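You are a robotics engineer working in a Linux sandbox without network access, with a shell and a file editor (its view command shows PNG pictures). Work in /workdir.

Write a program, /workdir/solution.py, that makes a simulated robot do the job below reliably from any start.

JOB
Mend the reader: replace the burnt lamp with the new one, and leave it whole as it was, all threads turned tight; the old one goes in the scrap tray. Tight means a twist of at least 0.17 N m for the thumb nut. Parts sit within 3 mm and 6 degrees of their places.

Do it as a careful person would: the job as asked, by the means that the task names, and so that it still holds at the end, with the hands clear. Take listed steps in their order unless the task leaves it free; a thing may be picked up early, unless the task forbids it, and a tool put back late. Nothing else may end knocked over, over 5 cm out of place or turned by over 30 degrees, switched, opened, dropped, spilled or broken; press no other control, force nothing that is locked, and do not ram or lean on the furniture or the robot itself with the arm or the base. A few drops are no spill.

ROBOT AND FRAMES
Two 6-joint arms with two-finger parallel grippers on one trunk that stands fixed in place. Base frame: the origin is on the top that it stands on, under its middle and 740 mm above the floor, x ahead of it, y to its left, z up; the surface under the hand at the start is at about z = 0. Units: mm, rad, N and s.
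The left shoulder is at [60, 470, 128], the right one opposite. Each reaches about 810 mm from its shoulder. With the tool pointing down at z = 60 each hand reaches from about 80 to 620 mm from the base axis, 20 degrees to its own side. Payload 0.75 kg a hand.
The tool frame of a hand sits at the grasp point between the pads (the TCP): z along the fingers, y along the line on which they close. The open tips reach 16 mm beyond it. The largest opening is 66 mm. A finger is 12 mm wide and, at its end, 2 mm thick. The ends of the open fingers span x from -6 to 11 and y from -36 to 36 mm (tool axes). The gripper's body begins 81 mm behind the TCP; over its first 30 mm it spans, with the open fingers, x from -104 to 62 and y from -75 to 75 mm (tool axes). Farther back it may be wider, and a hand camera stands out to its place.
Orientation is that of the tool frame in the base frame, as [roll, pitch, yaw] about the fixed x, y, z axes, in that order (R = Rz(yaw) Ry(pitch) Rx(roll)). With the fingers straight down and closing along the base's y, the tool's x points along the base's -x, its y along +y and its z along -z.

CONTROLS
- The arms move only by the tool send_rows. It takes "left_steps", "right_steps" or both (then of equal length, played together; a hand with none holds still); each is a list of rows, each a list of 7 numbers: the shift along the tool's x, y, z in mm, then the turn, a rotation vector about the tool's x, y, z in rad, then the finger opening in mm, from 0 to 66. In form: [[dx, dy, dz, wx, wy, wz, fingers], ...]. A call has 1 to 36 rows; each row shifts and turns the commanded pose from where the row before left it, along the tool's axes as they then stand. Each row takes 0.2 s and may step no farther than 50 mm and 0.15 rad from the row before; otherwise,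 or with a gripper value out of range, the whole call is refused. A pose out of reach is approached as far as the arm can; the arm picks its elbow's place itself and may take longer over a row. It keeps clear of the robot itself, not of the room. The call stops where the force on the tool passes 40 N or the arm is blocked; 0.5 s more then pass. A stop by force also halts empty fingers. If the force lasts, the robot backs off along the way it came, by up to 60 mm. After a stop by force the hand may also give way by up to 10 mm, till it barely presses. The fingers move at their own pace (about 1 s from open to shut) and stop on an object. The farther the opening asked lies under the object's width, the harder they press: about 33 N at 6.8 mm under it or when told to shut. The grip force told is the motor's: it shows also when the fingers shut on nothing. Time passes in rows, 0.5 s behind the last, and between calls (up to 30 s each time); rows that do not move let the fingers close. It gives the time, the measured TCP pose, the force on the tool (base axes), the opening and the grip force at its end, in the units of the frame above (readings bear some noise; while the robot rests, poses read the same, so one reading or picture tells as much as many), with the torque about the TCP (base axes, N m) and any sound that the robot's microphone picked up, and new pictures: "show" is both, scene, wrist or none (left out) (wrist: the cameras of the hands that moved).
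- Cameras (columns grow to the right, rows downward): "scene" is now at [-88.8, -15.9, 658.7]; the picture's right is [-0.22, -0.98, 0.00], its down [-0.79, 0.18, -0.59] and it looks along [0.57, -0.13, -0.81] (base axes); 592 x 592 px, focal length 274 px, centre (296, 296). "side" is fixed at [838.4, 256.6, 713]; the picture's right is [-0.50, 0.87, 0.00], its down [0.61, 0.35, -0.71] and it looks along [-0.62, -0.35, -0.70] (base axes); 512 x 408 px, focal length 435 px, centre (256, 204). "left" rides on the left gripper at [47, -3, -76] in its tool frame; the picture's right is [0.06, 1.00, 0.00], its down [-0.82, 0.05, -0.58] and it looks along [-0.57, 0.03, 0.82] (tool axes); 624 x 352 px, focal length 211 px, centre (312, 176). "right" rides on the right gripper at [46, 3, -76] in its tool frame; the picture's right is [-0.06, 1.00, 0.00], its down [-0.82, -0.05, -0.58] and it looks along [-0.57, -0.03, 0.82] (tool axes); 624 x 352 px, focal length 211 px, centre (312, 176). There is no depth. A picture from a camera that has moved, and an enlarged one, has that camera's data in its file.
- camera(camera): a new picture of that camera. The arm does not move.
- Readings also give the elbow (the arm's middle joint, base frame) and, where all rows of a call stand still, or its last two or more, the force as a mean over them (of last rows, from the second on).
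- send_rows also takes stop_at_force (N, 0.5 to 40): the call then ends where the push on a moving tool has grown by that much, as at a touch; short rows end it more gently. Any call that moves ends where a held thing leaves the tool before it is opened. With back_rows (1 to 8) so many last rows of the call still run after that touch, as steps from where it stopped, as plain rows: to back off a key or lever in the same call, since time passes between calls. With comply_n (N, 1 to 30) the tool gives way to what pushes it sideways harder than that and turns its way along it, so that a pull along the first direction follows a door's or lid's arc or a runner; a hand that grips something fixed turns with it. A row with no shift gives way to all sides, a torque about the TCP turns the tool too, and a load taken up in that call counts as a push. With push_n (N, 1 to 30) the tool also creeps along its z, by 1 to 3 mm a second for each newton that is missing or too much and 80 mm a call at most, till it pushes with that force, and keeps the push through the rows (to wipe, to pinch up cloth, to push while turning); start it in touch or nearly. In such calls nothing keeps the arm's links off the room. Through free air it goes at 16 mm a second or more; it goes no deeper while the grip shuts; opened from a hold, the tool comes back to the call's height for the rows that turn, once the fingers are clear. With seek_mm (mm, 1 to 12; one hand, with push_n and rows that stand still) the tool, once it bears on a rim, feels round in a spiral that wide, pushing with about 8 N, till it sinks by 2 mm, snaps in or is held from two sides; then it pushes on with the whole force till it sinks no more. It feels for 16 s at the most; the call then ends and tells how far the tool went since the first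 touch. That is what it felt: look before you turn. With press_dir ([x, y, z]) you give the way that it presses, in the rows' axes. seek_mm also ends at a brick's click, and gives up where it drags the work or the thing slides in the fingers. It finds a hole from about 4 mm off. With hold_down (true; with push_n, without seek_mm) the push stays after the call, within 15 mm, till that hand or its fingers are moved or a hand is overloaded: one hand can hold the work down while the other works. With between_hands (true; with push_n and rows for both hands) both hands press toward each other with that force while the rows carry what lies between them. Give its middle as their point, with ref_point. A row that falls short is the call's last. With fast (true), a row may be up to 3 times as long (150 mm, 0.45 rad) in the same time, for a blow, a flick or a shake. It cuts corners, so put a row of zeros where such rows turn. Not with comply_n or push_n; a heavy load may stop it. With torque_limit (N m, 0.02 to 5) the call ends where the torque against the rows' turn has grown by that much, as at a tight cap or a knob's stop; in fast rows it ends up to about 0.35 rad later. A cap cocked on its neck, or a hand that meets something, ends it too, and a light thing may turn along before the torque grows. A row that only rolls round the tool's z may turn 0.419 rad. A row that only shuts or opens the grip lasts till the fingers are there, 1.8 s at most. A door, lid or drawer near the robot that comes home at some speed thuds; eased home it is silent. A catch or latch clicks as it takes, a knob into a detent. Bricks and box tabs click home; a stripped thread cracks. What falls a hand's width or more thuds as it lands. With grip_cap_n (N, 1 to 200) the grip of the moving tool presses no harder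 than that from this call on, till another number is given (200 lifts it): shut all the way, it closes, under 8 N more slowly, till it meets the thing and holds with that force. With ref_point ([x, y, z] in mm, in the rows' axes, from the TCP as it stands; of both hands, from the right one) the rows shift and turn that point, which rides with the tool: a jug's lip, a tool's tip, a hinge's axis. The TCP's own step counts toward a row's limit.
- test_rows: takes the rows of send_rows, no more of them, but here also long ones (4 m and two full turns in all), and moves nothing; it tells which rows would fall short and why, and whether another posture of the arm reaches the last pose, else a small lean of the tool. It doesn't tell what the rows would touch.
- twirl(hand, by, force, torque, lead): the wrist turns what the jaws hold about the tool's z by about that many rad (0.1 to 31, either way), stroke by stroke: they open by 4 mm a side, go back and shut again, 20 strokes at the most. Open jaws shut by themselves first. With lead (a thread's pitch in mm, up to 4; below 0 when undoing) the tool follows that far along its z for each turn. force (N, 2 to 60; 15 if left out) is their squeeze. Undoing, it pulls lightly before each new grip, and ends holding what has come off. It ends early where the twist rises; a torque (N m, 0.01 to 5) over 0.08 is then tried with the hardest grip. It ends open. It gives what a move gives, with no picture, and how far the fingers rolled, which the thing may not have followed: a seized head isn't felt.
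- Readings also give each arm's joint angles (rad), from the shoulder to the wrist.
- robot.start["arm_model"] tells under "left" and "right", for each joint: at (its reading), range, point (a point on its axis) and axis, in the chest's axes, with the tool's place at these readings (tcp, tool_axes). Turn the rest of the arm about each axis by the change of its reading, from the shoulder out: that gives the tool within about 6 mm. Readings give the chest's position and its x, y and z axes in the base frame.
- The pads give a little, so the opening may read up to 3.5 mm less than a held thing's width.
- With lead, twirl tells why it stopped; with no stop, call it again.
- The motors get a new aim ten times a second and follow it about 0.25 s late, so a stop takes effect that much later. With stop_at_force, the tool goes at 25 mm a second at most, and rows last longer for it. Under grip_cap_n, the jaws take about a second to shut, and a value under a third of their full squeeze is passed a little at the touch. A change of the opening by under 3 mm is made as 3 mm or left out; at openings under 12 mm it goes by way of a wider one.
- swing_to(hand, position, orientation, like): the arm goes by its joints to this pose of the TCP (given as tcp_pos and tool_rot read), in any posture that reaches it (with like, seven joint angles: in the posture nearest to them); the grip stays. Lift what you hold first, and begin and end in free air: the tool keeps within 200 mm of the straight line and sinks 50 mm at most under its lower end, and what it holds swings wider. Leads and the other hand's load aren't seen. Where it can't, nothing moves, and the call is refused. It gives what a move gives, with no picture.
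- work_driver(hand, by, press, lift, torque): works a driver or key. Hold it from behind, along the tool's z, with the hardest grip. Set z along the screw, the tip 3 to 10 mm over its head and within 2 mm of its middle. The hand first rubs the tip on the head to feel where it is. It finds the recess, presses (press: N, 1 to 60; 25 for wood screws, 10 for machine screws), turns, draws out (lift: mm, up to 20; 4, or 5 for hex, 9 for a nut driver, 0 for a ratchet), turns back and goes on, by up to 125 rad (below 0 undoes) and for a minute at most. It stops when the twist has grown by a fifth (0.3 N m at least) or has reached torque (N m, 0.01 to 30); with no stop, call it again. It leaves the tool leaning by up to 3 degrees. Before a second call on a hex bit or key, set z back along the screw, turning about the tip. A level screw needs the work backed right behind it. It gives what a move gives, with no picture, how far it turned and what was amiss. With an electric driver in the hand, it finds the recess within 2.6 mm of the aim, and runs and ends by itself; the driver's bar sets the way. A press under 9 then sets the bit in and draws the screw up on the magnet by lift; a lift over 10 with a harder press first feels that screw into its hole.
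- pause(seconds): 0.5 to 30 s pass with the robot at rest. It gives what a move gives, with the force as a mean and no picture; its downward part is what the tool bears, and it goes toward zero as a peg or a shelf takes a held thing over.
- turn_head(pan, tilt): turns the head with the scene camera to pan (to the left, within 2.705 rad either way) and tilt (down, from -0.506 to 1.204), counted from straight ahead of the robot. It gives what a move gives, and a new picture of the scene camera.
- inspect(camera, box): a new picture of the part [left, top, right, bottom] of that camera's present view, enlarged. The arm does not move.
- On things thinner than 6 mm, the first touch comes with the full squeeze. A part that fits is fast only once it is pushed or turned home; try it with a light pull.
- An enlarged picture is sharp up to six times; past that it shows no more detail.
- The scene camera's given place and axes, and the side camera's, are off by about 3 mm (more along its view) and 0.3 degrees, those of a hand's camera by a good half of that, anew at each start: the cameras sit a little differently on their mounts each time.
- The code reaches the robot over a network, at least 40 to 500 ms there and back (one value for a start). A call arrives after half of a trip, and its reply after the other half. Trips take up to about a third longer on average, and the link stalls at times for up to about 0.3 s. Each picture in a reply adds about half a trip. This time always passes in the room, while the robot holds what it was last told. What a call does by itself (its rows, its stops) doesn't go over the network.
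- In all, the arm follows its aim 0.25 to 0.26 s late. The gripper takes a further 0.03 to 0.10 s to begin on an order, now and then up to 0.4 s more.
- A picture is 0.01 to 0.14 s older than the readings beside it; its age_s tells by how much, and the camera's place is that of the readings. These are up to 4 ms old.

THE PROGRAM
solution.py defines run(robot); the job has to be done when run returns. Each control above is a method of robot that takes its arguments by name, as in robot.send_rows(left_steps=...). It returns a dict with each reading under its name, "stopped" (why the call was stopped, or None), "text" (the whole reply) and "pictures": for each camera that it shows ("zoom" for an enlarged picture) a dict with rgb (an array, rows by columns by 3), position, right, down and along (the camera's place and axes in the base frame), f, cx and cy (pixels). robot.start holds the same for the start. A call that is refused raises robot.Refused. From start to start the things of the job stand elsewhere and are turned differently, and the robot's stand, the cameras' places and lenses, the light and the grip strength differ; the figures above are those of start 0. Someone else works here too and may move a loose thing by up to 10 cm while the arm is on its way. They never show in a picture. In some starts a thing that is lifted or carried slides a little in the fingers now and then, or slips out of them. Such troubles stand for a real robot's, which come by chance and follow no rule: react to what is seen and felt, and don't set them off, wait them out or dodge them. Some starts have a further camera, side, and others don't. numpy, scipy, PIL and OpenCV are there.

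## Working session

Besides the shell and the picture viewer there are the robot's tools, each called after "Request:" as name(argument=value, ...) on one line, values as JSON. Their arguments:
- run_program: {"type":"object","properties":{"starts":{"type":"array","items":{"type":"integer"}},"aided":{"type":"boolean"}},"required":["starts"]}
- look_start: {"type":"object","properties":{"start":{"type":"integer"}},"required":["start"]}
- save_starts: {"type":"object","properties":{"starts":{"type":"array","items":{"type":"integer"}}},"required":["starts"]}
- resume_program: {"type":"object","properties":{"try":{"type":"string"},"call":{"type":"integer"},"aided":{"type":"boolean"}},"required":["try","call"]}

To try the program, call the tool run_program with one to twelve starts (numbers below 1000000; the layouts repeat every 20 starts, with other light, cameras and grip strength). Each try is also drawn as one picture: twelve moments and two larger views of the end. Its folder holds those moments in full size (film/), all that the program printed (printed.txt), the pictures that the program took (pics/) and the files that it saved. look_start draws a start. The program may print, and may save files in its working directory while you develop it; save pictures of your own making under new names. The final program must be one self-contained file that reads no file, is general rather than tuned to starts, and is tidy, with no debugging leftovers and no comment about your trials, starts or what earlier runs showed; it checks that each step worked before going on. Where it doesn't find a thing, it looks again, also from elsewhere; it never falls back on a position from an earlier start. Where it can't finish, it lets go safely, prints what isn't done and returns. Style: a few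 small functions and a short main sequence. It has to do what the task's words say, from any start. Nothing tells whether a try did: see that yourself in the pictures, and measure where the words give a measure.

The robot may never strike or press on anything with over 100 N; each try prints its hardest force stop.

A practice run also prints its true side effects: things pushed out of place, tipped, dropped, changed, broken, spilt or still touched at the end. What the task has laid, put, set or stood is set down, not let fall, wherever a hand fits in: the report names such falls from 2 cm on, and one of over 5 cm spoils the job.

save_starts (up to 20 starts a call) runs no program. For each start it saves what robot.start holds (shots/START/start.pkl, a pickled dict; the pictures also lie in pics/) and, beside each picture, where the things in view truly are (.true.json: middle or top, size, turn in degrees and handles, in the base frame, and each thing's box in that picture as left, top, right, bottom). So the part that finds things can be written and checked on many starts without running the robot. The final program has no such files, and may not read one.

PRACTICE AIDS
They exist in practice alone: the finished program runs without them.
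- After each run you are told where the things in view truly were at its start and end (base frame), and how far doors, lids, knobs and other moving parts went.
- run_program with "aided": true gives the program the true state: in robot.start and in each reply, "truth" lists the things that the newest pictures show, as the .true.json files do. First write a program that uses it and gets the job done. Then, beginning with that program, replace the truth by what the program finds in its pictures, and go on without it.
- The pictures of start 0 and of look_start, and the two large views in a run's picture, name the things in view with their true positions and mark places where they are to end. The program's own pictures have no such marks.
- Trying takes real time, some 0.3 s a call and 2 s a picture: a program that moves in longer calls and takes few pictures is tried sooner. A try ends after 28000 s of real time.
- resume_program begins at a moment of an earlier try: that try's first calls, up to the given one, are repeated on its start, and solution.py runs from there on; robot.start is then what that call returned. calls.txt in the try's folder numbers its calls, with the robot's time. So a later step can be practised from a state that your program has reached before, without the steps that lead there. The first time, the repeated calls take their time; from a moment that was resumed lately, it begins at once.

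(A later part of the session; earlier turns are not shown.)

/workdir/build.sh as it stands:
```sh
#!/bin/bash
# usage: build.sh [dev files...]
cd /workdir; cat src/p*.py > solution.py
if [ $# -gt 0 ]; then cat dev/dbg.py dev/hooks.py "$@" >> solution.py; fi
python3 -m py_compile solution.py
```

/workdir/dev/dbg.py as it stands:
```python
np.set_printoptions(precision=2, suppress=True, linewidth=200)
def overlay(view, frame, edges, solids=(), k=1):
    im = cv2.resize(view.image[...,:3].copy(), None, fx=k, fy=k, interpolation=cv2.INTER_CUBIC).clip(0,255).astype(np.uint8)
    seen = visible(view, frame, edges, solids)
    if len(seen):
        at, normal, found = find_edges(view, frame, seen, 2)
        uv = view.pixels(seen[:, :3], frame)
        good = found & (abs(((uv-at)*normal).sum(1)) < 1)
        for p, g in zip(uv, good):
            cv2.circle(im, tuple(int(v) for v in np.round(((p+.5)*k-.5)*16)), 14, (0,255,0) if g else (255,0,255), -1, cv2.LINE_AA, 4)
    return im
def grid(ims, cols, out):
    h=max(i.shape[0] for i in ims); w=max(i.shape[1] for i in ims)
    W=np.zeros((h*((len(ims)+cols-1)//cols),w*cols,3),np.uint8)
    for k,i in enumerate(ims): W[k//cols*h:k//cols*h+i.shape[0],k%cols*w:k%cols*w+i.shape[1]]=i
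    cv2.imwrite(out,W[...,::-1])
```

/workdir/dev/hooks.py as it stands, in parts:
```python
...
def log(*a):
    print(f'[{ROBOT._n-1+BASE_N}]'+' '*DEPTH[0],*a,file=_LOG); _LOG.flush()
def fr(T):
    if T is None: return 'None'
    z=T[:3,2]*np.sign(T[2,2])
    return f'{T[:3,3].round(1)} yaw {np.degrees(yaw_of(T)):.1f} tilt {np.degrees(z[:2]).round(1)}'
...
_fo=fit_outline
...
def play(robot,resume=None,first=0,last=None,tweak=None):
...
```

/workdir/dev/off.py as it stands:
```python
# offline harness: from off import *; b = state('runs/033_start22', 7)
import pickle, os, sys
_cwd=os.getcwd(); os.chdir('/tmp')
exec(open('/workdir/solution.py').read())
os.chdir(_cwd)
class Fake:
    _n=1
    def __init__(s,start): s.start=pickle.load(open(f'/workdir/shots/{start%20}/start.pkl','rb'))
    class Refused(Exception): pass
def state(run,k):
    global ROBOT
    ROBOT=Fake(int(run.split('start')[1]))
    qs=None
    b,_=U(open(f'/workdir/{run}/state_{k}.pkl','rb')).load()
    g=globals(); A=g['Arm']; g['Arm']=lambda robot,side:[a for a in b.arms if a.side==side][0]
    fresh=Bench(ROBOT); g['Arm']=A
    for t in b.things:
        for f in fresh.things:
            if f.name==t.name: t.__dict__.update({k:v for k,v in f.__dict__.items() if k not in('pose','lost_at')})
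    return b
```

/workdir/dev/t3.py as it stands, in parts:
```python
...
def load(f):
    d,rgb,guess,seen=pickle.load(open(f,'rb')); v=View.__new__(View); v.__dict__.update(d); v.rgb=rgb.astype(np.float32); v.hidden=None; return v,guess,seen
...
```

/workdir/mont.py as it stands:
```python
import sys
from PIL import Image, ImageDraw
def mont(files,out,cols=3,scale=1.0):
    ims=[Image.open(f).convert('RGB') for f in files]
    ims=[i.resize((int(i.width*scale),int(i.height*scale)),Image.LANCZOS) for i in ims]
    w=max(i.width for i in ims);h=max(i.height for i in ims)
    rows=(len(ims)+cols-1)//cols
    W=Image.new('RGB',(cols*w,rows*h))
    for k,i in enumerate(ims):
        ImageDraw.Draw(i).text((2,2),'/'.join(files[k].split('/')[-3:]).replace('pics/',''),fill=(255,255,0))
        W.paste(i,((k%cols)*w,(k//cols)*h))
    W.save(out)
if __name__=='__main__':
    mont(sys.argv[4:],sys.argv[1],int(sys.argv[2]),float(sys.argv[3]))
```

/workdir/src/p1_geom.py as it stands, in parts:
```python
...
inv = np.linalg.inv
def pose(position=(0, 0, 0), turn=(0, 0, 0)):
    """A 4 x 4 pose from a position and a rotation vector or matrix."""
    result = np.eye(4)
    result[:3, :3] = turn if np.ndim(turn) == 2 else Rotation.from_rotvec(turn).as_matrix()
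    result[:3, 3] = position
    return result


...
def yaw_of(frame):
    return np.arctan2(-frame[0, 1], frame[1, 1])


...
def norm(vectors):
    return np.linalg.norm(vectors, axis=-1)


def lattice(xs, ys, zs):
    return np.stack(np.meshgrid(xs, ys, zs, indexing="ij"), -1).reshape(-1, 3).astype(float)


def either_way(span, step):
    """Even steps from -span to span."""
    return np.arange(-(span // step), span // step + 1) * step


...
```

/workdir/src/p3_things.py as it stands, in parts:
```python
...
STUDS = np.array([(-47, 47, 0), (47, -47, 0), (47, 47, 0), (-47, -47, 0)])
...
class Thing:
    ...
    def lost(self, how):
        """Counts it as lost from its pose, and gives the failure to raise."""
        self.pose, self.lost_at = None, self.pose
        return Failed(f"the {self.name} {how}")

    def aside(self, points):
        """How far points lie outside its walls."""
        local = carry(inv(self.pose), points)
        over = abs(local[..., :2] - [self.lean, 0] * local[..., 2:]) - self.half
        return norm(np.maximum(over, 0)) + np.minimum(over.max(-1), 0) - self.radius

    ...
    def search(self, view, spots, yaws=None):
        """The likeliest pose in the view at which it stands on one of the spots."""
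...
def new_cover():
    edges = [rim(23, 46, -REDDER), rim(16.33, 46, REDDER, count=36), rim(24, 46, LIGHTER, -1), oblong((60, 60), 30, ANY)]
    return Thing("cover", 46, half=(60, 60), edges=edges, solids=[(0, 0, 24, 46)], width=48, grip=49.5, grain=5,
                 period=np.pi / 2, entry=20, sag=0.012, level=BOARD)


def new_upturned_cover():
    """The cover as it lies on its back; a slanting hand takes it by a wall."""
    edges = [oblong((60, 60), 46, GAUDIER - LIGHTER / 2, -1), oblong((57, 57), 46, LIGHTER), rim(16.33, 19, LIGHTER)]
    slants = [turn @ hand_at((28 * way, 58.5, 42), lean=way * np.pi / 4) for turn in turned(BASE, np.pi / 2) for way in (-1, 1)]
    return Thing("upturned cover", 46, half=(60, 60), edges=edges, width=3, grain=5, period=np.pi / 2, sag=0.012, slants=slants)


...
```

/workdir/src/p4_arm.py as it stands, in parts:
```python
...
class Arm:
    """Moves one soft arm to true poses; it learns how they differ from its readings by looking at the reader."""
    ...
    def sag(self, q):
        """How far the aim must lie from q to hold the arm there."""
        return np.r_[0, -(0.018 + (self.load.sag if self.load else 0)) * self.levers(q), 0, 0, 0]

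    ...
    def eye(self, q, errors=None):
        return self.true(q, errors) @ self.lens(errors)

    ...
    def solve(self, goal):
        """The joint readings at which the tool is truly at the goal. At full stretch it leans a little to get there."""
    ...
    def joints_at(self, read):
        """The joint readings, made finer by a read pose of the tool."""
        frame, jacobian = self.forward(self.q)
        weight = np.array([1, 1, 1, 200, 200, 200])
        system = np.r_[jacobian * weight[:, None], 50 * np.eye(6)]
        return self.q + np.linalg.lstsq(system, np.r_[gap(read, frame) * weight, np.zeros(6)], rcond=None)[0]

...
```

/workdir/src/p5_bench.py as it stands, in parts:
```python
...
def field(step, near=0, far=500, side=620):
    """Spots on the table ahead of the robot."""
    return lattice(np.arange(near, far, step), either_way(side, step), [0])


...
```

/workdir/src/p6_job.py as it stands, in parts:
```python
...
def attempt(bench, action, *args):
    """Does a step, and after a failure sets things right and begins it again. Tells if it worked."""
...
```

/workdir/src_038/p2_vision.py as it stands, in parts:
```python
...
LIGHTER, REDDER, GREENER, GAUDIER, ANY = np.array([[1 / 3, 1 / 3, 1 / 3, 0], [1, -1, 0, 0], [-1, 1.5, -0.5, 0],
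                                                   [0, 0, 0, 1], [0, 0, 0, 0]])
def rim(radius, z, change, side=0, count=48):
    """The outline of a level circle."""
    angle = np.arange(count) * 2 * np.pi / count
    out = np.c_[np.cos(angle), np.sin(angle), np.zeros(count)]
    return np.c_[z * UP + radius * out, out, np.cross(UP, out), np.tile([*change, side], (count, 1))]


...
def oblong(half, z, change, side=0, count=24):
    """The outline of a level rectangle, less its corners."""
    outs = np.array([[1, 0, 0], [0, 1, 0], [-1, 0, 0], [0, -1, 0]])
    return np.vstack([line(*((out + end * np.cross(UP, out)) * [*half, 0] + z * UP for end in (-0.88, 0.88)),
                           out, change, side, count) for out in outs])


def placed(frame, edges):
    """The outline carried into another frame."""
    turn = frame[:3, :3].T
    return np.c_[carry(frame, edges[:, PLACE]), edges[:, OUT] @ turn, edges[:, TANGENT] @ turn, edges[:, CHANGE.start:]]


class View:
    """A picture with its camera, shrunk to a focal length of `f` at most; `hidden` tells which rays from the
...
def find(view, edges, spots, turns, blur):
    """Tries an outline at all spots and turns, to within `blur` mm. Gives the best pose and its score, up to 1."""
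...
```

```bash
cd /workdir && sed -n '/> tip_over/,$p' runs/043_start69/log.txt | cut -c1-190; grep "fit share" runs/043_start69/log.txt | cut -c1-40 | tr '\n' ' '
```

```text
[557]  > tip_over _ upturned cover standing cover 
[558]   go left [249.5 427.1 240.6] yaw -12.8 tilt [-0.  0.] None calls 1 miss [ 0.6 -0.2 -0.1] [ 0.1 -0.1  0.2] t=1147.2
[559]   go left [249.5 427.1 176. ] yaw -12.8 tilt [-0.  0.] None calls 1 miss [-0.1 -0.8  0.4] [-0.2 -0.2 -0.1] t=1149.2
[560]    fit share 0.98 score 0.85 [267.1 420.7  -0.5] yaw -8.0 tilt [-0.3 -0.2] pic 168
[560]   look upturned cover [267.1 420.7  -0.5] yaw -8.0 tilt [0. 0.] TRUE [271.0, 420.0, 23.0] yaw 82.0 tilt 180 est-true [-3.9  0.7 -0.5]
[562]   go left [335.8 489.3 175.6] yaw 82.0 tilt [ 5.6 40.1] None calls 1 miss [ 0.1 -0.1  2.3] [-0.1 -0.   0.2] t=1156.2
[563]   go left [335.8 489.3  91. ] yaw 82.0 tilt [ 5.6 40.1] None calls 1 miss [ 1.2 -0.   0.9] [-0.1 -0.3 -0.1] t=1158.2
[564]   go left [331.9 461.3  62.7] yaw 82.0 tilt [ 5.6 40.1] 1.5 calls 1 miss [ 1.3 -0.5  0.9] [-0.  -0.3 -0.1] t=1159.9
[565]   go left [329.  440.3  41.5] yaw 82.0 tilt [ 5.6 40.1] 1 calls 1 miss [-0.   0.2  0.6] [ 0.1 -0.2 -0.1] t=1161.9
[566]   t=1163.1 grip left [329.2 440.2  40.9] yaw 82.1 tilt [ 5.6 40.2] F [0.9, 0.4, 2.6] T [0.08, 0.14, 0.0] w 2.5 32.9 
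[567]   go left [329.2 440.2 160.9] yaw 82.1 tilt [ 5.6 40.2] None calls 1 miss [-1.2 -1.1  0.4] [-0.3  0.4  0.2] t=1167.3
[567]   > put_down _ left 
[569]    go left [248.  423.  160.5] yaw -104.9 tilt [10.5 39. ] None calls 2 miss [-0.3 -1.1 -0.7] [-0.6 -0.2  0. ] t=1176.3
[570]    go left [248.  423.  132.9] yaw -104.9 tilt [10.5 39. ] None calls 1 miss [ 1.  -0.1  0.4] [-0.2  0.1  0.1] t=1177.9
[571]    go left [248.  423.  101.9] yaw -104.9 tilt [10.5 39. ] 3 calls 1 miss [0.3 0.4 0.6] [0.1 0.1 0.1] t=1180.0
[579]    t=1192.5 lowered -0.0 calls 8 left [248.1 422.1  87.9] yaw -105.0 tilt [10.4 39.4] F [-2.6, 5.4, 19.6] T [0.13, 0.12, 0.05] w 2.5 32.9 
[582]    go left [251.3 434.6 100.8] yaw -104.9 tilt [10.4 39.5] None calls 1 miss [0.4 0.5 0.7] [ 0.1 -0.3 -0.1] t=1197.0
[583]    go left [257.3 458.2 124.6] yaw -104.8 tilt [10.5 39.5] None calls 1 miss [0.5 0.3 0.4] [ 0.3 -0.3 -0.3] t=1198.8
[584]    go left [256.8 457.9 250. ] yaw -104.4 tilt [10.5 39.8] None calls 1 miss [0.9 0.4 0.1] [ 0.3 -0.   0.1] t=1201.2
[585]    go left [281.2 394.7 250. ] yaw -18.8 tilt [-0.  0.] None calls 1 miss [-2.1  0.1 -4.5] [ 0.5  0.7 -0.2] t=1206.4
[586]    go left [281.2 394.7 250. ] yaw -18.8 tilt [-0.  0.] None calls 1 miss [-0.2 -0.6 -0.6] [-0.1  0.  -0.2] t=1208.0
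[588]     fit share 1.00 score 0.94 [301.1 390.4  -0.8] yaw -105.0 tilt [-0.3  0.1] pic 196
[588]    look standing cover [301.1 390.4  -0.8] yaw -105.0 tilt [0. 0.] TRUE [305.0, 390.0, 60.0] yaw -113.0 tilt 90 est-true [-3.9  0.4 -0.8]
[588]  > tip_over _ standing cover cover 
[589]    fit share 1.00 score 0.93 [300.7 390.4  -0.9] yaw -105.0 tilt [-0.1  0.1] pic 197
[589]   look standing cover [300.7 390.4  -0.9] yaw -105.0 tilt [0. 0.] TRUE [305.0, 390.0, 60.0] yaw -113.0 tilt 90 est-true [-4.3  0.4 -0.9]
[591]   go left [281.1 317.2 250.7] yaw -105.0 tilt [-10.5 -39.1] None calls 1 miss [0.7 1.7 0.4] [ 0.2 -0.3  0.3] t=1215.9
[592]   go left [281.1 317.2 113.9] yaw -105.0 tilt [-10.5 -39.1] None calls 1 miss [ 1.7 -0.1  0.9] [ 0.2 -0.2 -0. ] t=1218.2
[593]   go left [288.4 344.5  85.6] yaw -105.0 tilt [-10.5 -39.1] 1.5 calls 1 miss [0.6 0.2 1. ] [ 0.   0.1 -0. ] t=1220.1
[594]   go left [293.9 365.   64.4] yaw -105.0 tilt [-10.5 -39.1] 1 calls 1 miss [-0.6  0.3 -0.1] [-0.1 -0.1 -0.1] t=1222.0
[595]   t=1223.7 grip left [294.5 364.6  64.4] yaw -104.9 tilt [-10.4 -39.2] F [1.9, -1.5, 0.8] T [0.04, 0.06, 0.06] w 49.5 32.5 
[596]   go left [294.5 364.6 184.4] yaw -104.9 tilt [-10.4 -39.2] None calls 1 miss [0.5 1.5 0.9] [ 0.6 -0.2  0.1] t=1227.7
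[596]   > put_down _ left 
[597]    go left [304.7 409.2 183.5] yaw 14.9 tilt [-39.1 -10.3] None calls 1 miss [-0.9  1.2 -6.9] [1.  0.7 0. ] t=1234.5
[598]    go left [304.7 409.2  94.5] yaw 14.9 tilt [-39.1 -10.3] None calls 1 miss [-1.3  2.7 -3. ] [0.5 0.3 0.2] t=1236.7
[599]    go left [304.7 409.2  63.5] yaw 14.9 tilt [-39.1 -10.3] 3 calls 1 miss [-0.2 -1.   0.1] [ 0.1 -0.  -0.4] t=1238.9
[608]    t=1253.8 lowered -0.7 calls 9 left [308.4 408.7  48.8] yaw 14.6 tilt [-40.2 -10.2] F [-6.4, 1.5, 13.6] T [0.36, 0.0, 0.15] w 49.5 32.6 
[611]    go left [296.3 406.   61.9] yaw 14.8 tilt [-40.3 -10.4] None calls 1 miss [ 0.6 -1.9  0.4] [-0.2 -0.1  0. ] t=1258.3
[612]    go left [271.2 401.5  85.6] yaw 14.7 tilt [-40.2 -10.5] None calls 1 miss [ 1. -0.  0.] [-0.1 -0.2  0.2] t=1260.1
[613]    go left [270.2 401.5 176. ] yaw 14.5 tilt [-40.1 -10.4] None calls 1 miss [1.4 0.9 0.3] [ 0.2 -0.2  0.1] t=1262.3
[614]    go left [295.8 414.6 176. ] yaw -13.2 tilt [-0.  0.] None calls 1 miss [-0.6  0.1  0.5] [-0.5  0.3  0. ] t=1266.0
[616]     fit share 0.90 score 0.87 [312.1 411.   -0.3] yaw 15.4 tilt [-0.1 -0. ] pic 224
[616]    look cover [312.1 411.   -0.3] yaw 15.4 tilt [0. 0.] TRUE [316.0, 411.0, 23.0] yaw -165.0 tilt 0 est-true [-3.9  0.  -0.3]
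[402]    fit share 0.40 score 0.52 [256. [407]    fit share 0.23 score 0.35 [272. [413]    fit share 0.26 score 0.37 [269. [419]    fit share 0.22 score 0.34 [301. [425]    fit share 0.18 score 0.40 [259. [431]    fit share 0.19 score 0.37 [271. [437]    fit share 0.27 score 0.41 [278. [443]    fit share 0.14 score 0.37 [270. [449]    fit share 0.22 score 0.36 [268. [454]    fit share 0.11 score 0.16 [223. [458]    fit share 0.18 score 0.28 [154. [464]    fit share 0.17 score 0.19 [222. [471]    fit share 0.21 score 0.13 [285. [477]    fit share 0.13 score 0.19 [345. [483]    fit share 0.12 score 0.20 [349. [489]    fit share 0.11 score 0.11 [230. [495]    fit share 0.21 score 0.26 [157. [501]    fit share 0.21 score 0.17 [222. [506]    fit share 0.33 score 0.32 [265. [510]    fit share 0.22 score 0.35 [273. [516]    fit share 0.22 score 0.38 [270. [522]    fit share 0.39 score 0.37 [300. [528]    fit share 0.26 score 0.36 [261. [534]    fit share 0.22 score 0.40 [272. [540]    fit share 0.24 score 0.40 [277. [546]    fit share 0.18 score 0.36 [270. [552]    fit share 0.24 score 0.37 [269. [557]    fit share 0.92 score 0.93 [269. [560]    fit share 0.98 score 0.85 [267. [588]     fit share 1.00 score 0.94 [301 [589]    fit share 1.00 score 0.93 [300. [616]     fit share 0.90 score 0.87 [312 
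```

Request:
resume_program(try="041_start69", call=404, aided=true)

```text
start 69: the program ran to its end; ended at 1008 s after 120 calls; force stops 0; side effects: none; picture: runs/044_start69/film.png
truly, at the start (base frame, mm): new lamp middle [159.0, 74.0, 6.0], turned 49.0 degrees; reader cover middle [280.0, 100.0, 81.0], turned -90.0 degrees; thumb nut middle [233.0, 147.0, 95.0], turned -90.0 degrees; thumb nut middle [327.0, 147.0, 95.0], turned -90.0 degrees; thumb nut middle [233.0, 53.0, 95.0], turned -90.0 degrees; thumb nut middle [327.0, 53.0, 95.0], turned -90.0 degrees; scrap top [362.0, -115.0, 4.0], turned -27.0 degrees; scrap tray middle [362.0, -115.0, 15.0], turned -27.0 degrees; leaflet middle [565.0, 93.0, 133.0], turned -91.0 degrees
truly, at the end (base frame, mm): new lamp middle [159.0, 74.0, 6.0], turned 49.0 degrees; diffuser ring middle [280.0, 100.0, 76.0], turned -90.0 degrees; reader cover middle [315.0, 412.0, 23.0], turned 165.0 degrees; thumb nut middle [284.0, 279.0, 8.0], turned 73.0 degrees; thumb nut middle [223.0, 279.0, 8.0], turned 68.0 degrees; thumb nut middle [177.0, 529.0, 13.0], turned -50.0 degrees; thumb nut middle [103.0, 159.0, 8.0], turned 34.0 degrees; burnt lamp middle [280.0, 100.0, 64.0], turned -90.0 degrees; scrap top [362.0, -115.0, 4.0], turned -27.0 degrees; scrap tray middle [362.0, -115.0, 15.0], turned -27.0 degrees; leaflet middle [569.0, 92.0, 133.0], turned -92.0 degrees
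```

```bash
cd /workdir && sed -n '/> tip_over/,$p' runs/044_start69/log.txt | grep -v "fit share" | cut -c1-170 | head -48; grep "fit share" runs/044_start69/log.txt | awk '{print $4}' | tr '\n' ' '
```

```text
[454]  > tip_over _ upturned cover standing cover 
[455]   go left [373.6 243.9 241.6] yaw -35.8 tilt [-0.  0.] None calls 1 miss [ 0.8 -1.2  1.2] [-0.3 -0.3  0.1] t=891.5
[456]   go left [373.6 243.9 176. ] yaw -35.8 tilt [-0.  0.] None calls 1 miss [0.2 0.3 0.5] [ 0.  -0.1  0. ] t=893.5
[457]   look upturned cover [388.8 231.3  -0.1] yaw 14.7 tilt [0. 0.] TRUE [392.0, 231.0, 23.0] yaw 15.0 tilt 180 est-true [-3.2  0.3 -0.1]
[459]   go left [312.6 291.4 175.5] yaw -75.3 tilt [-10.3  39.2] None calls 1 miss [-1.  -0.9 -0.2] [-0.2  0.3 -0.2] t=899.1
[460]   go left [312.6 291.4  91.4] yaw -75.3 tilt [-10.3  39.2] None calls 1 miss [0.7 0.3 1.1] [-0.2 -0.2  0.3] t=901.0
[461]   go left [319.8 264.   63.2] yaw -75.3 tilt [-10.3  39.2] 1.5 calls 1 miss [-0.8  0.7 -0.3] [ 0.  -0.2 -0. ] t=902.9
[462]   go left [325.2 243.5  41.9] yaw -75.3 tilt [-10.3  39.2] 1 calls 1 miss [ 0.1  0.7 -0.1] [-0.1  0.2 -0. ] t=905.1
[463]   t=906.3 grip left [324.4 242.   42.8] yaw -75.5 tilt [-10.4  39.3] F [-1.1, 0.2, 1.7] T [-0.03, 0.14, 0.03] w 2.5 33.6 
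[464]   go left [324.4 242.  162.8] yaw -75.5 tilt [-10.4  39.3] None calls 1 miss [-2.3 -1.3 -4.7] [ 0.3  0.5 -0.3] t=910.3
[464]   > put_down _ left 
[465]    go left [361.5 377.4 167.5] yaw 59.8 tilt [20.2 35. ] None calls 1 miss [ 0.1 -1.2  2.2] [-0.4  0.4  0.2] t=917.5
[466]    go left [361.5 377.4 131.7] yaw 59.8 tilt [20.2 35. ] None calls 1 miss [ 0.5 -0.5  0.2] [-0.1  0.2  0.2] t=919.3
[467]    go left [361.5 377.4 100.7] yaw 59.8 tilt [20.2 35. ] 3 calls 1 miss [ 1.1 -0.7  0.6] [-0.1  0.1  0.1] t=921.5
[475]    t=933.9 lowered 0.7 calls 8 left [361.8 376.9  87.4] yaw 60.2 tilt [20.  35.7] F [1.6, 2.2, 14.1] T [0.06, 0.23, -0.04] w 2.5 33.0 
[478]    go left [368.4 388.1 100. ] yaw 60.2 tilt [20.  35.7] None calls 1 miss [ 0.8 -0.9  1.4] [ 0.1 -0.4 -0.3] t=938.4
[479]    go left [379.9 411.  123. ] yaw 60.5 tilt [20.1 35.9] None calls 1 miss [ 1.2 -0.5  3.2] [ 0.2 -0.8  0.2] t=940.2
[480]    go left [378.6 411.4 250. ] yaw 60.3 tilt [20.7 35.9] None calls 1 miss [-2.3 -1.2  2.4] [ 0.  -0.6 -0.1] t=942.6
[481]    go left [281.4 394.2 250. ] yaw -18.9 tilt [-0.  0.] None calls 1 miss [-0.4 -0.4 -2.2] [ 0.3  0.4 -0.3] t=947.5
[483]    look standing cover [301.4 389.1  -1. ] yaw -120.0 tilt [0. 0.] TRUE [306.0, 389.0, 60.0] yaw 150.0 tilt 90 est-true [-4.6  0.1 -1. ]
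[483]  > tip_over _ standing cover cover 
[484]   look standing cover [301.7 389.1  -1. ] yaw -120.0 tilt [0. 0.] TRUE [306.0, 389.0, 60.0] yaw 150.0 tilt 90 est-true [-4.3  0.1 -1. ]
[486]   go left [263.8 323.5 252.1] yaw 60.0 tilt [-20.2 -35.1] None calls 1 miss [-0.1  2.7 -0.5] [ 0.6 -0.3 -0.1] t=955.4
[487]   go left [263.8 323.5 113.8] yaw 60.0 tilt [-20.2 -35.1] None calls 1 miss [2.1 0.2 0.8] [ 0.2 -0.2  0. ] t=957.8
[488]   go left [277.9 348.   85.5] yaw 60.0 tilt [-20.2 -35.1] 1.5 calls 1 miss [ 0.7 -0.7  0.3] [-0.1  0.  -0.1] t=959.6
[489]   go left [288.5 366.3  64.3] yaw 60.0 tilt [-20.2 -35.1] 1 calls 1 miss [ 0.5  0.5 -0.2] [-0.1 -0.1 -0. ] t=961.6
[490]   t=963.0 grip left [288.1 365.9  64.5] yaw 60.1 tilt [-20.2 -35.2] F [1.0, -1.5, -0.3] T [0.01, -0.03, 0.03] w 49.0 32.6 
[491]   go left [288.1 365.9 184.5] yaw 60.1 tilt [-20.2 -35.2] None calls 1 miss [1.3 0.7 0.2] [ 0.6 -0.1  0. ] t=967.0
[491]   > put_down _ left 
[492]    go left [311.3 415.4 184.3] yaw 74.9 tilt [10.6 39.1] None calls 1 miss [-2.7 -1.7 -1.2] [-0.7  0.2 -0. ] t=972.5
[493]    go left [311.3 415.4  94.9] yaw 74.9 tilt [10.6 39.1] None calls 1 miss [-1.3 -2.4 -1.6] [-0.6  0.6  0. ] t=974.7
[494]    go left [311.3 415.4  63.9] yaw 74.9 tilt [10.6 39.1] 3 calls 1 miss [-0.1 -0.1 -0.7] [-0.2  0.2 -0.1] t=976.9
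[503]    t=991.3 lowered 0.0 calls 9 left [311.9 415.2  50. ] yaw 75.0 tilt [10.5 39.4] F [-1.4, 5.4, 17.4] T [0.07, 0.38, 0.05] w 49.0 32.8 
[506]    go left [315.  427.5  62.8] yaw 75.1 tilt [10.4 39.4] None calls 1 miss [3.4 1.8 1.8] [-0.2 -0.4  0.3] t=996.0
[507]    go left [318.3 449.7  85.6] yaw 74.8 tilt [10.9 39.2] None calls 1 miss [1.1 0.5 1.4] [ 0.1 -0.4 -0.1] t=997.8
[508]    go left [317.2 449.2 176. ] yaw 74.9 tilt [11.1 39.3] None calls 1 miss [1.1 0.1 0.9] [-0.1 -0.1  0.2] t=1000.0
[509]    go left [291.2 414.1 176. ] yaw -13.6 tilt [-0.  0.] None calls 1 miss [-1.4 -0.4 -3. ] [0.  0.6 0.1] t=1005.2
[510]    go left [291.2 414.1 176. ] yaw -13.6 tilt [-0.  0.] None calls 1 miss [ 0.   1.8 -0.3] [0.3 0.1 0.1] t=1006.8
[512]    look cover [311.3 412.1  -0.6] yaw -104.8 tilt [0. 0.] TRUE [315.0, 412.0, 23.0] yaw 165.0 tilt 0 est-true [-3.7  0.1 -0.6]
0.38 0.21 0.22 0.20 0.27 0.21 0.26 0.22 0.24 0.82 0.96 0.96 0.95 0.92 
```

```bash
cd /workdir && cat > dev/flip.py <<'EOF'
def run(robot):
    def tweak(b):
        b.cover.pose=pose((302,273,125)); b.cover.lost('dropped')
        for a in b.arms: a.aim=a.q+a.sag(a.q)
        b.arms[0].opening=0
        attempt(b,recover,b)
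    try: play(robot,'/workdir/runs/034_start41/state_5.pkl',5,6,tweak)
    except Failed as e: print('FAILED',e)
EOF
./build.sh dev/flip.py
```

```text
(no output)
```

Request:
resume_program(try="034_start41", call=426, aided=true)

```text
start 41: the program ran to its end; ended at 1571 s after 390 calls; force stops 0; side effects: none; picture: runs/045_start41/film.png
truly, at the start (base frame, mm): new lamp middle [115.0, -112.0, 6.0], turned -85.0 degrees; reader cover middle [280.0, 100.0, 81.0], turned -90.0 degrees; thumb nut middle [233.0, 147.0, 95.0], turned -90.0 degrees; thumb nut middle [327.0, 147.0, 95.0], turned -90.0 degrees; thumb nut middle [233.0, 53.0, 95.0], turned -90.0 degrees; thumb nut middle [327.0, 53.0, 95.0], turned -90.0 degrees; scrap top [370.0, -160.0, 4.0], turned -90.0 degrees; scrap tray middle [370.0, -160.0, 15.0], turned -90.0 degrees; leaflet middle [532.0, 145.0, 133.0], turned -92.0 degrees
truly, at the end (base frame, mm): new lamp middle [115.0, -112.0, 6.0], turned -85.0 degrees; diffuser ring middle [280.0, 100.0, 76.0], turned -90.0 degrees; reader cover middle [405.0, 193.0, 30.0], turned -92.0 degrees; thumb nut middle [277.0, 273.0, 8.0], turned 74.0 degrees; thumb nut middle [108.0, 162.0, 8.0], turned 39.0 degrees; thumb nut middle [127.0, 222.0, 8.0], turned 66.0 degrees; thumb nut middle [216.0, 271.0, 8.0], turned 78.0 degrees; burnt lamp middle [280.0, 100.0, 64.0], turned -90.0 degrees; scrap top [370.0, -160.0, 4.0], turned -90.0 degrees; scrap tray middle [370.0, -160.0, 15.0], turned -90.0 degrees; leaflet middle [536.0, 145.0, 133.0], turned -92.0 degrees
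Trouble: the cover is nowhere to be seen.
Trouble: the cover is nowhere to be seen.
Trouble: the cover is nowhere to be seen.
Trouble: the cover is nowhere to be seen.
Trouble: the cover is nowhere to be seen.
FAILED TypeError("'NoneType' object is not subscriptable")
```

```bash
cd /workdir && grep -v " go \|fit share" runs/045_start41/log.txt | cut -c1-170 | head -40; grep "fit share" runs/045_start41/log.txt | awk '{print $4}' | tr '\n' ' '
```

```text
[392] > recover _ 
[396]  > seek _ cover [302. 273. 125.] yaw -0.0 tilt [0. 0.] 160 
[396]   > seek_from_above _ cover _ 1.05 
[401]   > seek_by_hand _ cover _ [302. 273. 125.] 
[416]   > seek_from_above _ upturned cover _ 1.05 
[421]   > seek_by_hand _ upturned cover _ [302. 273. 125.] 
[435]   > seek_from_above _ cover _ 1.20 
[440]   > seek_by_hand _ cover _ [302. 273. 125.] 
[453]   > seek_from_above _ upturned cover _ 1.20 
[458]   > seek_by_hand _ upturned cover _ [302. 273. 125.] 
[471]   !! seek Failed('the cover is nowhere to be seen')
[471]  !! recover Failed('the cover is nowhere to be seen')
[471] > recover _ 
[475]  > seek _ cover [302. 273. 125.] yaw -0.0 tilt [0. 0.] 160 
[475]   > seek_from_above _ cover _ 1.05 
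[480]   > seek_by_hand _ cover _ [302. 273. 125.] 
[493]   > seek_from_above _ upturned cover _ 1.05 
[498]   > seek_by_hand _ upturned cover _ [302. 273. 125.] 
[512]   > seek_from_above _ cover _ 1.20 
[517]   > seek_by_hand _ cover _ [302. 273. 125.] 
[530]   > seek_from_above _ upturned cover _ 1.20 
[535]   > seek_by_hand _ upturned cover _ [302. 273. 125.] 
[548]   !! seek Failed('the cover is nowhere to be seen')
[548]  !! recover Failed('the cover is nowhere to be seen')
[548] > recover _ 
[552]  > seek _ cover [302. 273. 125.] yaw -0.0 tilt [0. 0.] 160 
[552]   > seek_from_above _ cover _ 1.05 
[557]   > seek_by_hand _ cover _ [302. 273. 125.] 
[571]   > seek_from_above _ upturned cover _ 1.05 
[576]   > seek_by_hand _ upturned cover _ [302. 273. 125.] 
[590]   > seek_from_above _ cover _ 1.20 
[595]   > seek_by_hand _ cover _ [302. 273. 125.] 
[610]   > seek_from_above _ upturned cover _ 1.20 
[615]   > seek_by_hand _ upturned cover _ [302. 273. 125.] 
[628]   !! seek Failed('the cover is nowhere to be seen')
[628]  !! recover Failed('the cover is nowhere to be seen')
[628] > recover _ 
[632]  > seek _ cover [302. 273. 125.] yaw -0.0 tilt [0. 0.] 160 
[632]   > seek_from_above _ cover _ 1.05 
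[637]   > seek_by_hand _ cover _ [302. 273. 125.] 
0.16 0.21 0.24 0.24 0.23 0.11 0.11 0.15 0.31 0.14 0.34 0.19 0.15 0.30 0.25 0.12 0.10 0.11 0.27 0.19 0.14 0.14 0.23 0.20 0.25 0.10 0.06 0.14 0.28 0.13 0.35 0.17 0.18 0.28 0.16 0.14 0.10 0.10 0.29 0.19 0.11 0.19 0.24 0.18 0.21 0.11 0.09 0.13 0.27 0.11 0.32 0.18 0.16 0.30 0.19 0.13 0.09 0.15 0.29 0.21 0.11 0.23 0.21 0.18 0.24 0.10 0.09 0.15 0.32 0.10 0.31 0.20 0.19 0.25 0.23 0.11 0.15 0.12 0.26 0.22 0.08 0.17 0.24 0.19 0.20 0.11 0.07 0.13 0.28 0.14 0.33 0.18 0.20 0.28 0.15 0.12 0.17 0.11 0.30 0.19 
```

```bash
cd /workdir && cat > dev/t10.py <<'EOF'
from off import *
import off,re,time,types
def askew(t,view,guess,blurs=(8,6,4,2)):
    for blur in blurs:
        steps=blur*lattice(*[either_way(2,1)]*3)
        turns=[pose(turn=step/45)@pose(turn=guess[:3,:3]) for step in steps]
        guess=find(view,t.edges[::3],guess[:3,3]+steps,turns,blur)[0]
    return guess
def views(run,b,n=99):
    name=None;out=[]
    for l in open(run+'/log.txt'):
        m=re.search(r'> (seek_\w+|pick|tip_over) _ (?:left )?(upturned cover|cover)',l)
        if m: name=m[2]; how=m[1]
        m=re.match(r'\[(\d+)\]\s+fit share (\S+)',l)
        if m and name:
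            d,img,guess,res=pickle.load(open(f'{run}/fit_{int(m[1]):04d}.pkl','rb'))
            v=View.__new__(View); v.__dict__.update(d); v.image=img.astype(np.float32); v.hidden=None
            if v.camera[2,3]<500: v.hidden=types.MethodType(Arm.behind_fingers,types.SimpleNamespace(lens=b.arms[0].lens,width=66))
            out.append((m[1],name,how,v,guess,float(m[2])))
    return out[:n]
T={'cover':new_cover(),'upturned cover':new_upturned_cover()}
b=state('runs/034_start41',5)
for run,n in (('runs/045_start41',20),('runs/039_start69',6)):
  for k,name,how,v,g,sh in views(run,b,n):
    t=T[name]; t0=time.time(); a=askew(t,v,g); r=off._fo(v,a,t.edges,t.solids,np.diag([5,5,4,.02,.02,.1])**2)
    print(k,name,how[5:],g[:3,3].round(),sh,'->',fr(r[0]),'%.2f'%r[2],'%.1fs'%(time.time()-t0))
EOF
PYTHONPATH=dev:$PYTHONPATH python3 dev/t10.py; grep -o "TRUE.*tilt [0-9]*" runs/045_start41/log.txt | tail -1
```

```text
401 cover from_above [288. 132.  58.] 0.16 -> [286.1  98.9  60.2] yaw 43.5 tilt [-20.6  -5.9] 0.17 0.9s
406 cover by_hand [400. 205.   0.] 0.21 -> [414.6 173.9 -35.8] yaw -5.2 tilt [ 1.9 13.5] 0.30 1.2s
409 cover by_hand [343. 212.   0.] 0.24 -> [327.6 209.    6.7] yaw 55.2 tilt [13.3 14.7] 0.20 1.3s
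413 cover by_hand [317. 115.  58.] 0.24 -> [281.2  91.3  47.8] yaw 15.4 tilt [ 1.2 11.7] 0.28 1.4s
416 cover by_hand [390. 203.   0.] 0.23 -> [402.7 184.5 -23.9] yaw 77.0 tilt [13.3 14.6] 0.26 1.4s
421 upturned cover from_above [215. 265.   0.] 0.11 -> [205.9 248.   15.1] yaw -18.2 tilt [-7.4 32.9] 0.11 1.1s
425 upturned cover by_hand [373. 263.   0.] 0.11 -> [382.6 267.6  38.4] yaw -11.9 tilt [-17.3 -12.5] 0.09 1.4s
428 upturned cover by_hand [228. 275.   0.] 0.15 -> [235.  265.8  14.8] yaw 46.0 tilt [-3.7 36.6] 0.22 1.2s
432 upturned cover by_hand [283. 212.   0.] 0.31 -> [297.  219.  -22.3] yaw 4.2 tilt [-11.4 -14.2] 0.30 1.3s
435 upturned cover by_hand [280. 277.   0.] 0.14 -> [265.5 270.6  24.6] yaw 36.1 tilt [20.6  9.1] 0.12 1.4s
440 cover from_above [270.  95.  58.] 0.34 -> [284.1  94.4  59.5] yaw 134.5 tilt [-18.2  -0.4] 0.16 1.0s
444 cover by_hand [398. 207.   0.] 0.19 -> [424.5 197.   -5.8] yaw 90.9 tilt [-30.4   7.3] 0.28 1.3s
447 cover by_hand [ 370. -170.    0.] 0.15 -> [ 392.2 -140.2   24.7] yaw 3.6 tilt [ 9.2 23.2] 0.21 1.3s
450 cover by_hand [280. 107.  58.] 0.3 -> [275.5 104.   63.8] yaw 23.4 tilt [7.1 4.5] 0.28 1.2s
453 cover by_hand [390. 203.   0.] 0.25 -> [402.6 190.5 -19.2] yaw 68.8 tilt [4.1 1.5] 0.21 1.3s
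458 upturned cover from_above [215. 267.   0.] 0.12 -> [221.7 255.9  -5.9] yaw -15.0 tilt [-10.2  32.6] 0.11 1.2s
462 upturned cover by_hand [ 470. -113.    0.] 0.1 -> [ 457.8 -119.9  -28.7] yaw 38.2 tilt [  8.  -14.2] 0.40 1.5s
465 upturned cover by_hand [140. 227.   0.] 0.11 -> [137.6 223.2 -20.8] yaw 32.7 tilt [-19.9  -1.5] 0.26 1.3s
468 upturned cover by_hand [282. 212.   0.] 0.27 -> [289.8 223.6   9.8] yaw 7.3 tilt [-16.3 -23.2] 0.23 1.4s
471 upturned cover by_hand [135. 228.   0.] 0.19 -> [140.5 213.8 -23.2] yaw 37.2 tilt [-38.5   6.1] 0.19 1.3s
396 cover  [277. 100.  58.] 0.93 -> [276.7 100.2  58.3] yaw 0.0 tilt [-0.   0.1] 0.94 1.3s
398 cover  [277. 100.  58.] 0.93 -> [276.6 100.4  58.6] yaw -0.0 tilt [-0.2  0. ] 0.93 1.2s
414 cover from_above [297. 130.  58.] 0.46 -> [283.3 123.   76.9] yaw 3.4 tilt [-0.   5.8] 0.90 1.0s
418 cover by_hand [287. 125.  58.] 0.81 -> [284.  123.2  74.6] yaw 3.4 tilt [-0.1  6. ] 0.76 1.3s
422 cover  [284. 127.  74.] 0.88 -> [283.7 123.2  74.6] yaw 3.5 tilt [0.1 5.9] 0.83 1.3s
424 cover  [284. 127.  75.] 0.59 -> [283.8 123.1  74.6] yaw 3.5 tilt [0.  5.9] 0.87 1.3s
```

```bash
cd /workdir && python3 mont.py /tmp/m.png 2 0.9 runs/045_start41/fit_0406.jpg runs/045_start41/fit_0416.jpg; ls runs/045_start41/pics | grep png | sort -n | head -30 | tr '\n' ' '
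```

```text
486_scene.png 487_zoom.png 488_zoom.png 492_left.png 493_zoom.png 495_left.png 496_zoom.png 499_left.png 500_zoom.png 502_left.png 503_zoom.png 506_scene.png 507_zoom.png 508_zoom.png 511_left.png 512_zoom.png 514_left.png 515_zoom.png 518_left.png 519_zoom.png 521_left.png 522_zoom.png 525_scene.png 526_zoom.png 527_zoom.png 530_left.png 531_zoom.png 533_left.png 534_zoom.png 536_left.png 
```

View /tmp/m.png

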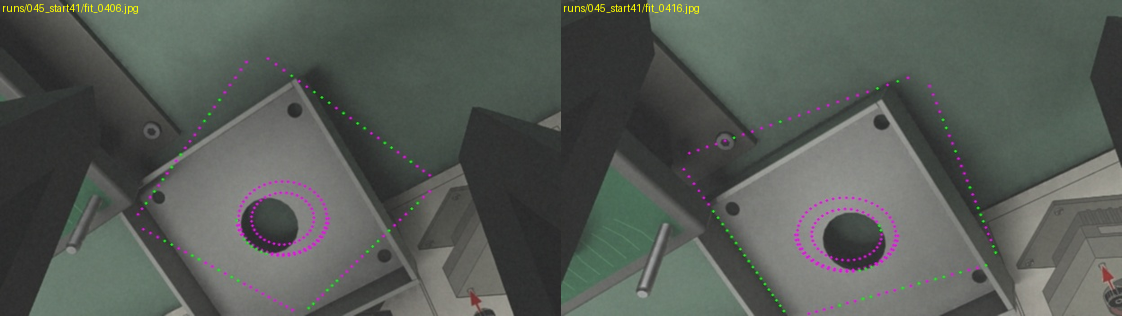

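```bash
cd /workdir && cat > dev/t11.py <<'EOF'
from off import *
import off,re,time,types,glob,json
from PIL import Image
exec(open('dev/t10.py').read().split('T={')[0].split('import off,re,time,types')[1])
def pic(f):
    j=json.load(open(f[:-4]+'.json')); d=dict(j); d['rgb']=np.array(Image.open(f).convert('RGB')); return d
b=state('runs/034_start41',5); b.cover.pose=None; arm=b.arms[0]; arm.width=66
V=[('scene',View(pic(f'runs/045_start41/pics/{k}_zoom.png'))) for k in (507,526)]
for k in (492,495,499,502):
    v=View(pic(f'runs/045_start41/pics/{k}_left.png'),arm.behind_fingers); arm.q=arm.solve(v.given@inv(arm.mount))
    for _ in range(5): arm.q=arm.joints_at(v.given@inv(arm.mount))
    v.camera=arm.eye(arm.q); V.append((k,v))
t=new_upturned_cover(); spots=field(5); spots=spots[(norm(spots-[302,273,0])<200)&(b.reader.aside(spots)>20)]
holes=[placed(pose(s),rim(4,19,LIGHTER,count=8)) for s in STUDS]
for tag,E in (('plain',[t.edges]),('bore2',[oblong((60, 60), 46, GAUDIER - LIGHTER / 2, -1,16), oblong((57, 57), 46, LIGHTER,count=12), rim(16.33, 19, LIGHTER,count=72)]),('holes',[oblong((60, 60), 46, GAUDIER - LIGHTER / 2, -1,16), oblong((57, 57), 46, LIGHTER,count=12), rim(16.33, 19, LIGHTER,count=60)]+holes)):
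  t.edges=np.vstack(E)
  for k,v in V:
    g=t.search(v,spots); a=askew(t,v,g); r=off._fo(v,a,t.edges,(),np.diag([5,5,4,.02,.02,.1])**2)
    print(tag,k,g[:3,3].round(),'%.0f'%np.degrees(yaw_of(g)),'->',fr(r[0]),'%.2f'%r[2])
EOF
PYTHONPATH=dev:$PYTHONPATH python3 dev/t11.py
```

```text
plain scene [418. 195.   0.] 7 -> [413.6 189.6  12.6] yaw -1.5 tilt [-19.7   1.7] 0.91
plain scene [422. 195.   0.] 3 -> [418.7 191.7   5.5] yaw -1.5 tilt [-17.5   2.6] 0.84
plain 492 [413. 185.   0.] 77 -> [406.7 197.9  17.6] yaw 70.3 tilt [  6.9 -17.8] 0.44
plain 495 [138. 227.   0.] 10 -> [142.  225.8 -15.2] yaw 32.4 tilt [-19.   -0.4] 0.29
plain 499 [488. 250.   0.] 52 -> [497.7 248.9 -10.6] yaw 11.2 tilt [ 9.4 17.1] 0.36
plain 502 [467. 288.   0.] 57 -> [453.6 282.1  24.5] yaw 66.2 tilt [-8.7 18.2] 0.26
bore2 scene [418. 195.   0.] 7 -> [399.  177.1  34.5] yaw -12.5 tilt [-24.3  18.6] 0.44
bore2 scene [417. 195.   0.] 7 -> [402.8 187.3  17.5] yaw 4.6 tilt [-3.1  2.4] 0.74
bore2 492 [413. 187.   0.] 47 -> [410.5 189.4   6.8] yaw 78.6 tilt [-1.1  3.7] 0.59
bore2 495 [140. 223.   0.] 42 -> [126.4 214.1 -12.2] yaw 15.2 tilt [ 2.1 22.3] 0.53
bore2 499 [413. 192.   0.] 52 -> [416.5 183.9  14. ] yaw 23.5 tilt [-26.4  22.6] 0.51
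bore2 502 [133. 228.   0.] 83 -> [137.3 209.8  -7.1] yaw 72.0 tilt [-21.7  34.2] 0.44
holes scene [415. 192.   0.] 73 -> [421.7 193.7   2.7] yaw 89.1 tilt [-20.5  -0.3] 0.68
holes scene [417. 192.   0.] 55 -> [407.7 184.4  19.5] yaw 29.1 tilt [-18.6  12.8] 0.52
holes 492 [425. 258.   0.] 24 -> [437.  249.7  -0.3] yaw 50.4 tilt [-1.1 26.9] 0.34
holes 495 [138. 227.   0.] 37 -> [135.9 217.5 -11.2] yaw 22.3 tilt [-12.6  16.7] 0.36
holes 499 [413. 192.   0.] 15 -> [415.6 190.3   8.8] yaw -1.6 tilt [-19.    2.1] 0.92
holes 502 [133. 227.   0.] 27 -> [137.5 214.7 -10.1] yaw 20.9 tilt [-24.1  20.9] 0.38
```

```bash
cd /workdir && ls && cat build.sh && wc -l src/* && diff -r src src_038 | wc -l
```

```text
__pycache__
best_036.py
build.sh
dev
fit_0000.jpg
fit_0000.pkl
log.txt
mont.py
pics
runs
shots
solution.py
src
src_033
src_038
start0
#!/bin/bash
# usage: build.sh [dev files...]
cd /workdir; cat src/p*.py > solution.py
if [ $# -gt 0 ]; then cat dev/dbg.py dev/hooks.py "$@" >> solution.py; fi
python3 -m py_compile solution.py
   99 src/p1_geom.py
  150 src/p2_vision.py
  157 src/p3_things.py
  308 src/p4_arm.py
  332 src/p5_bench.py
  211 src/p6_job.py
 1257 total
171
```

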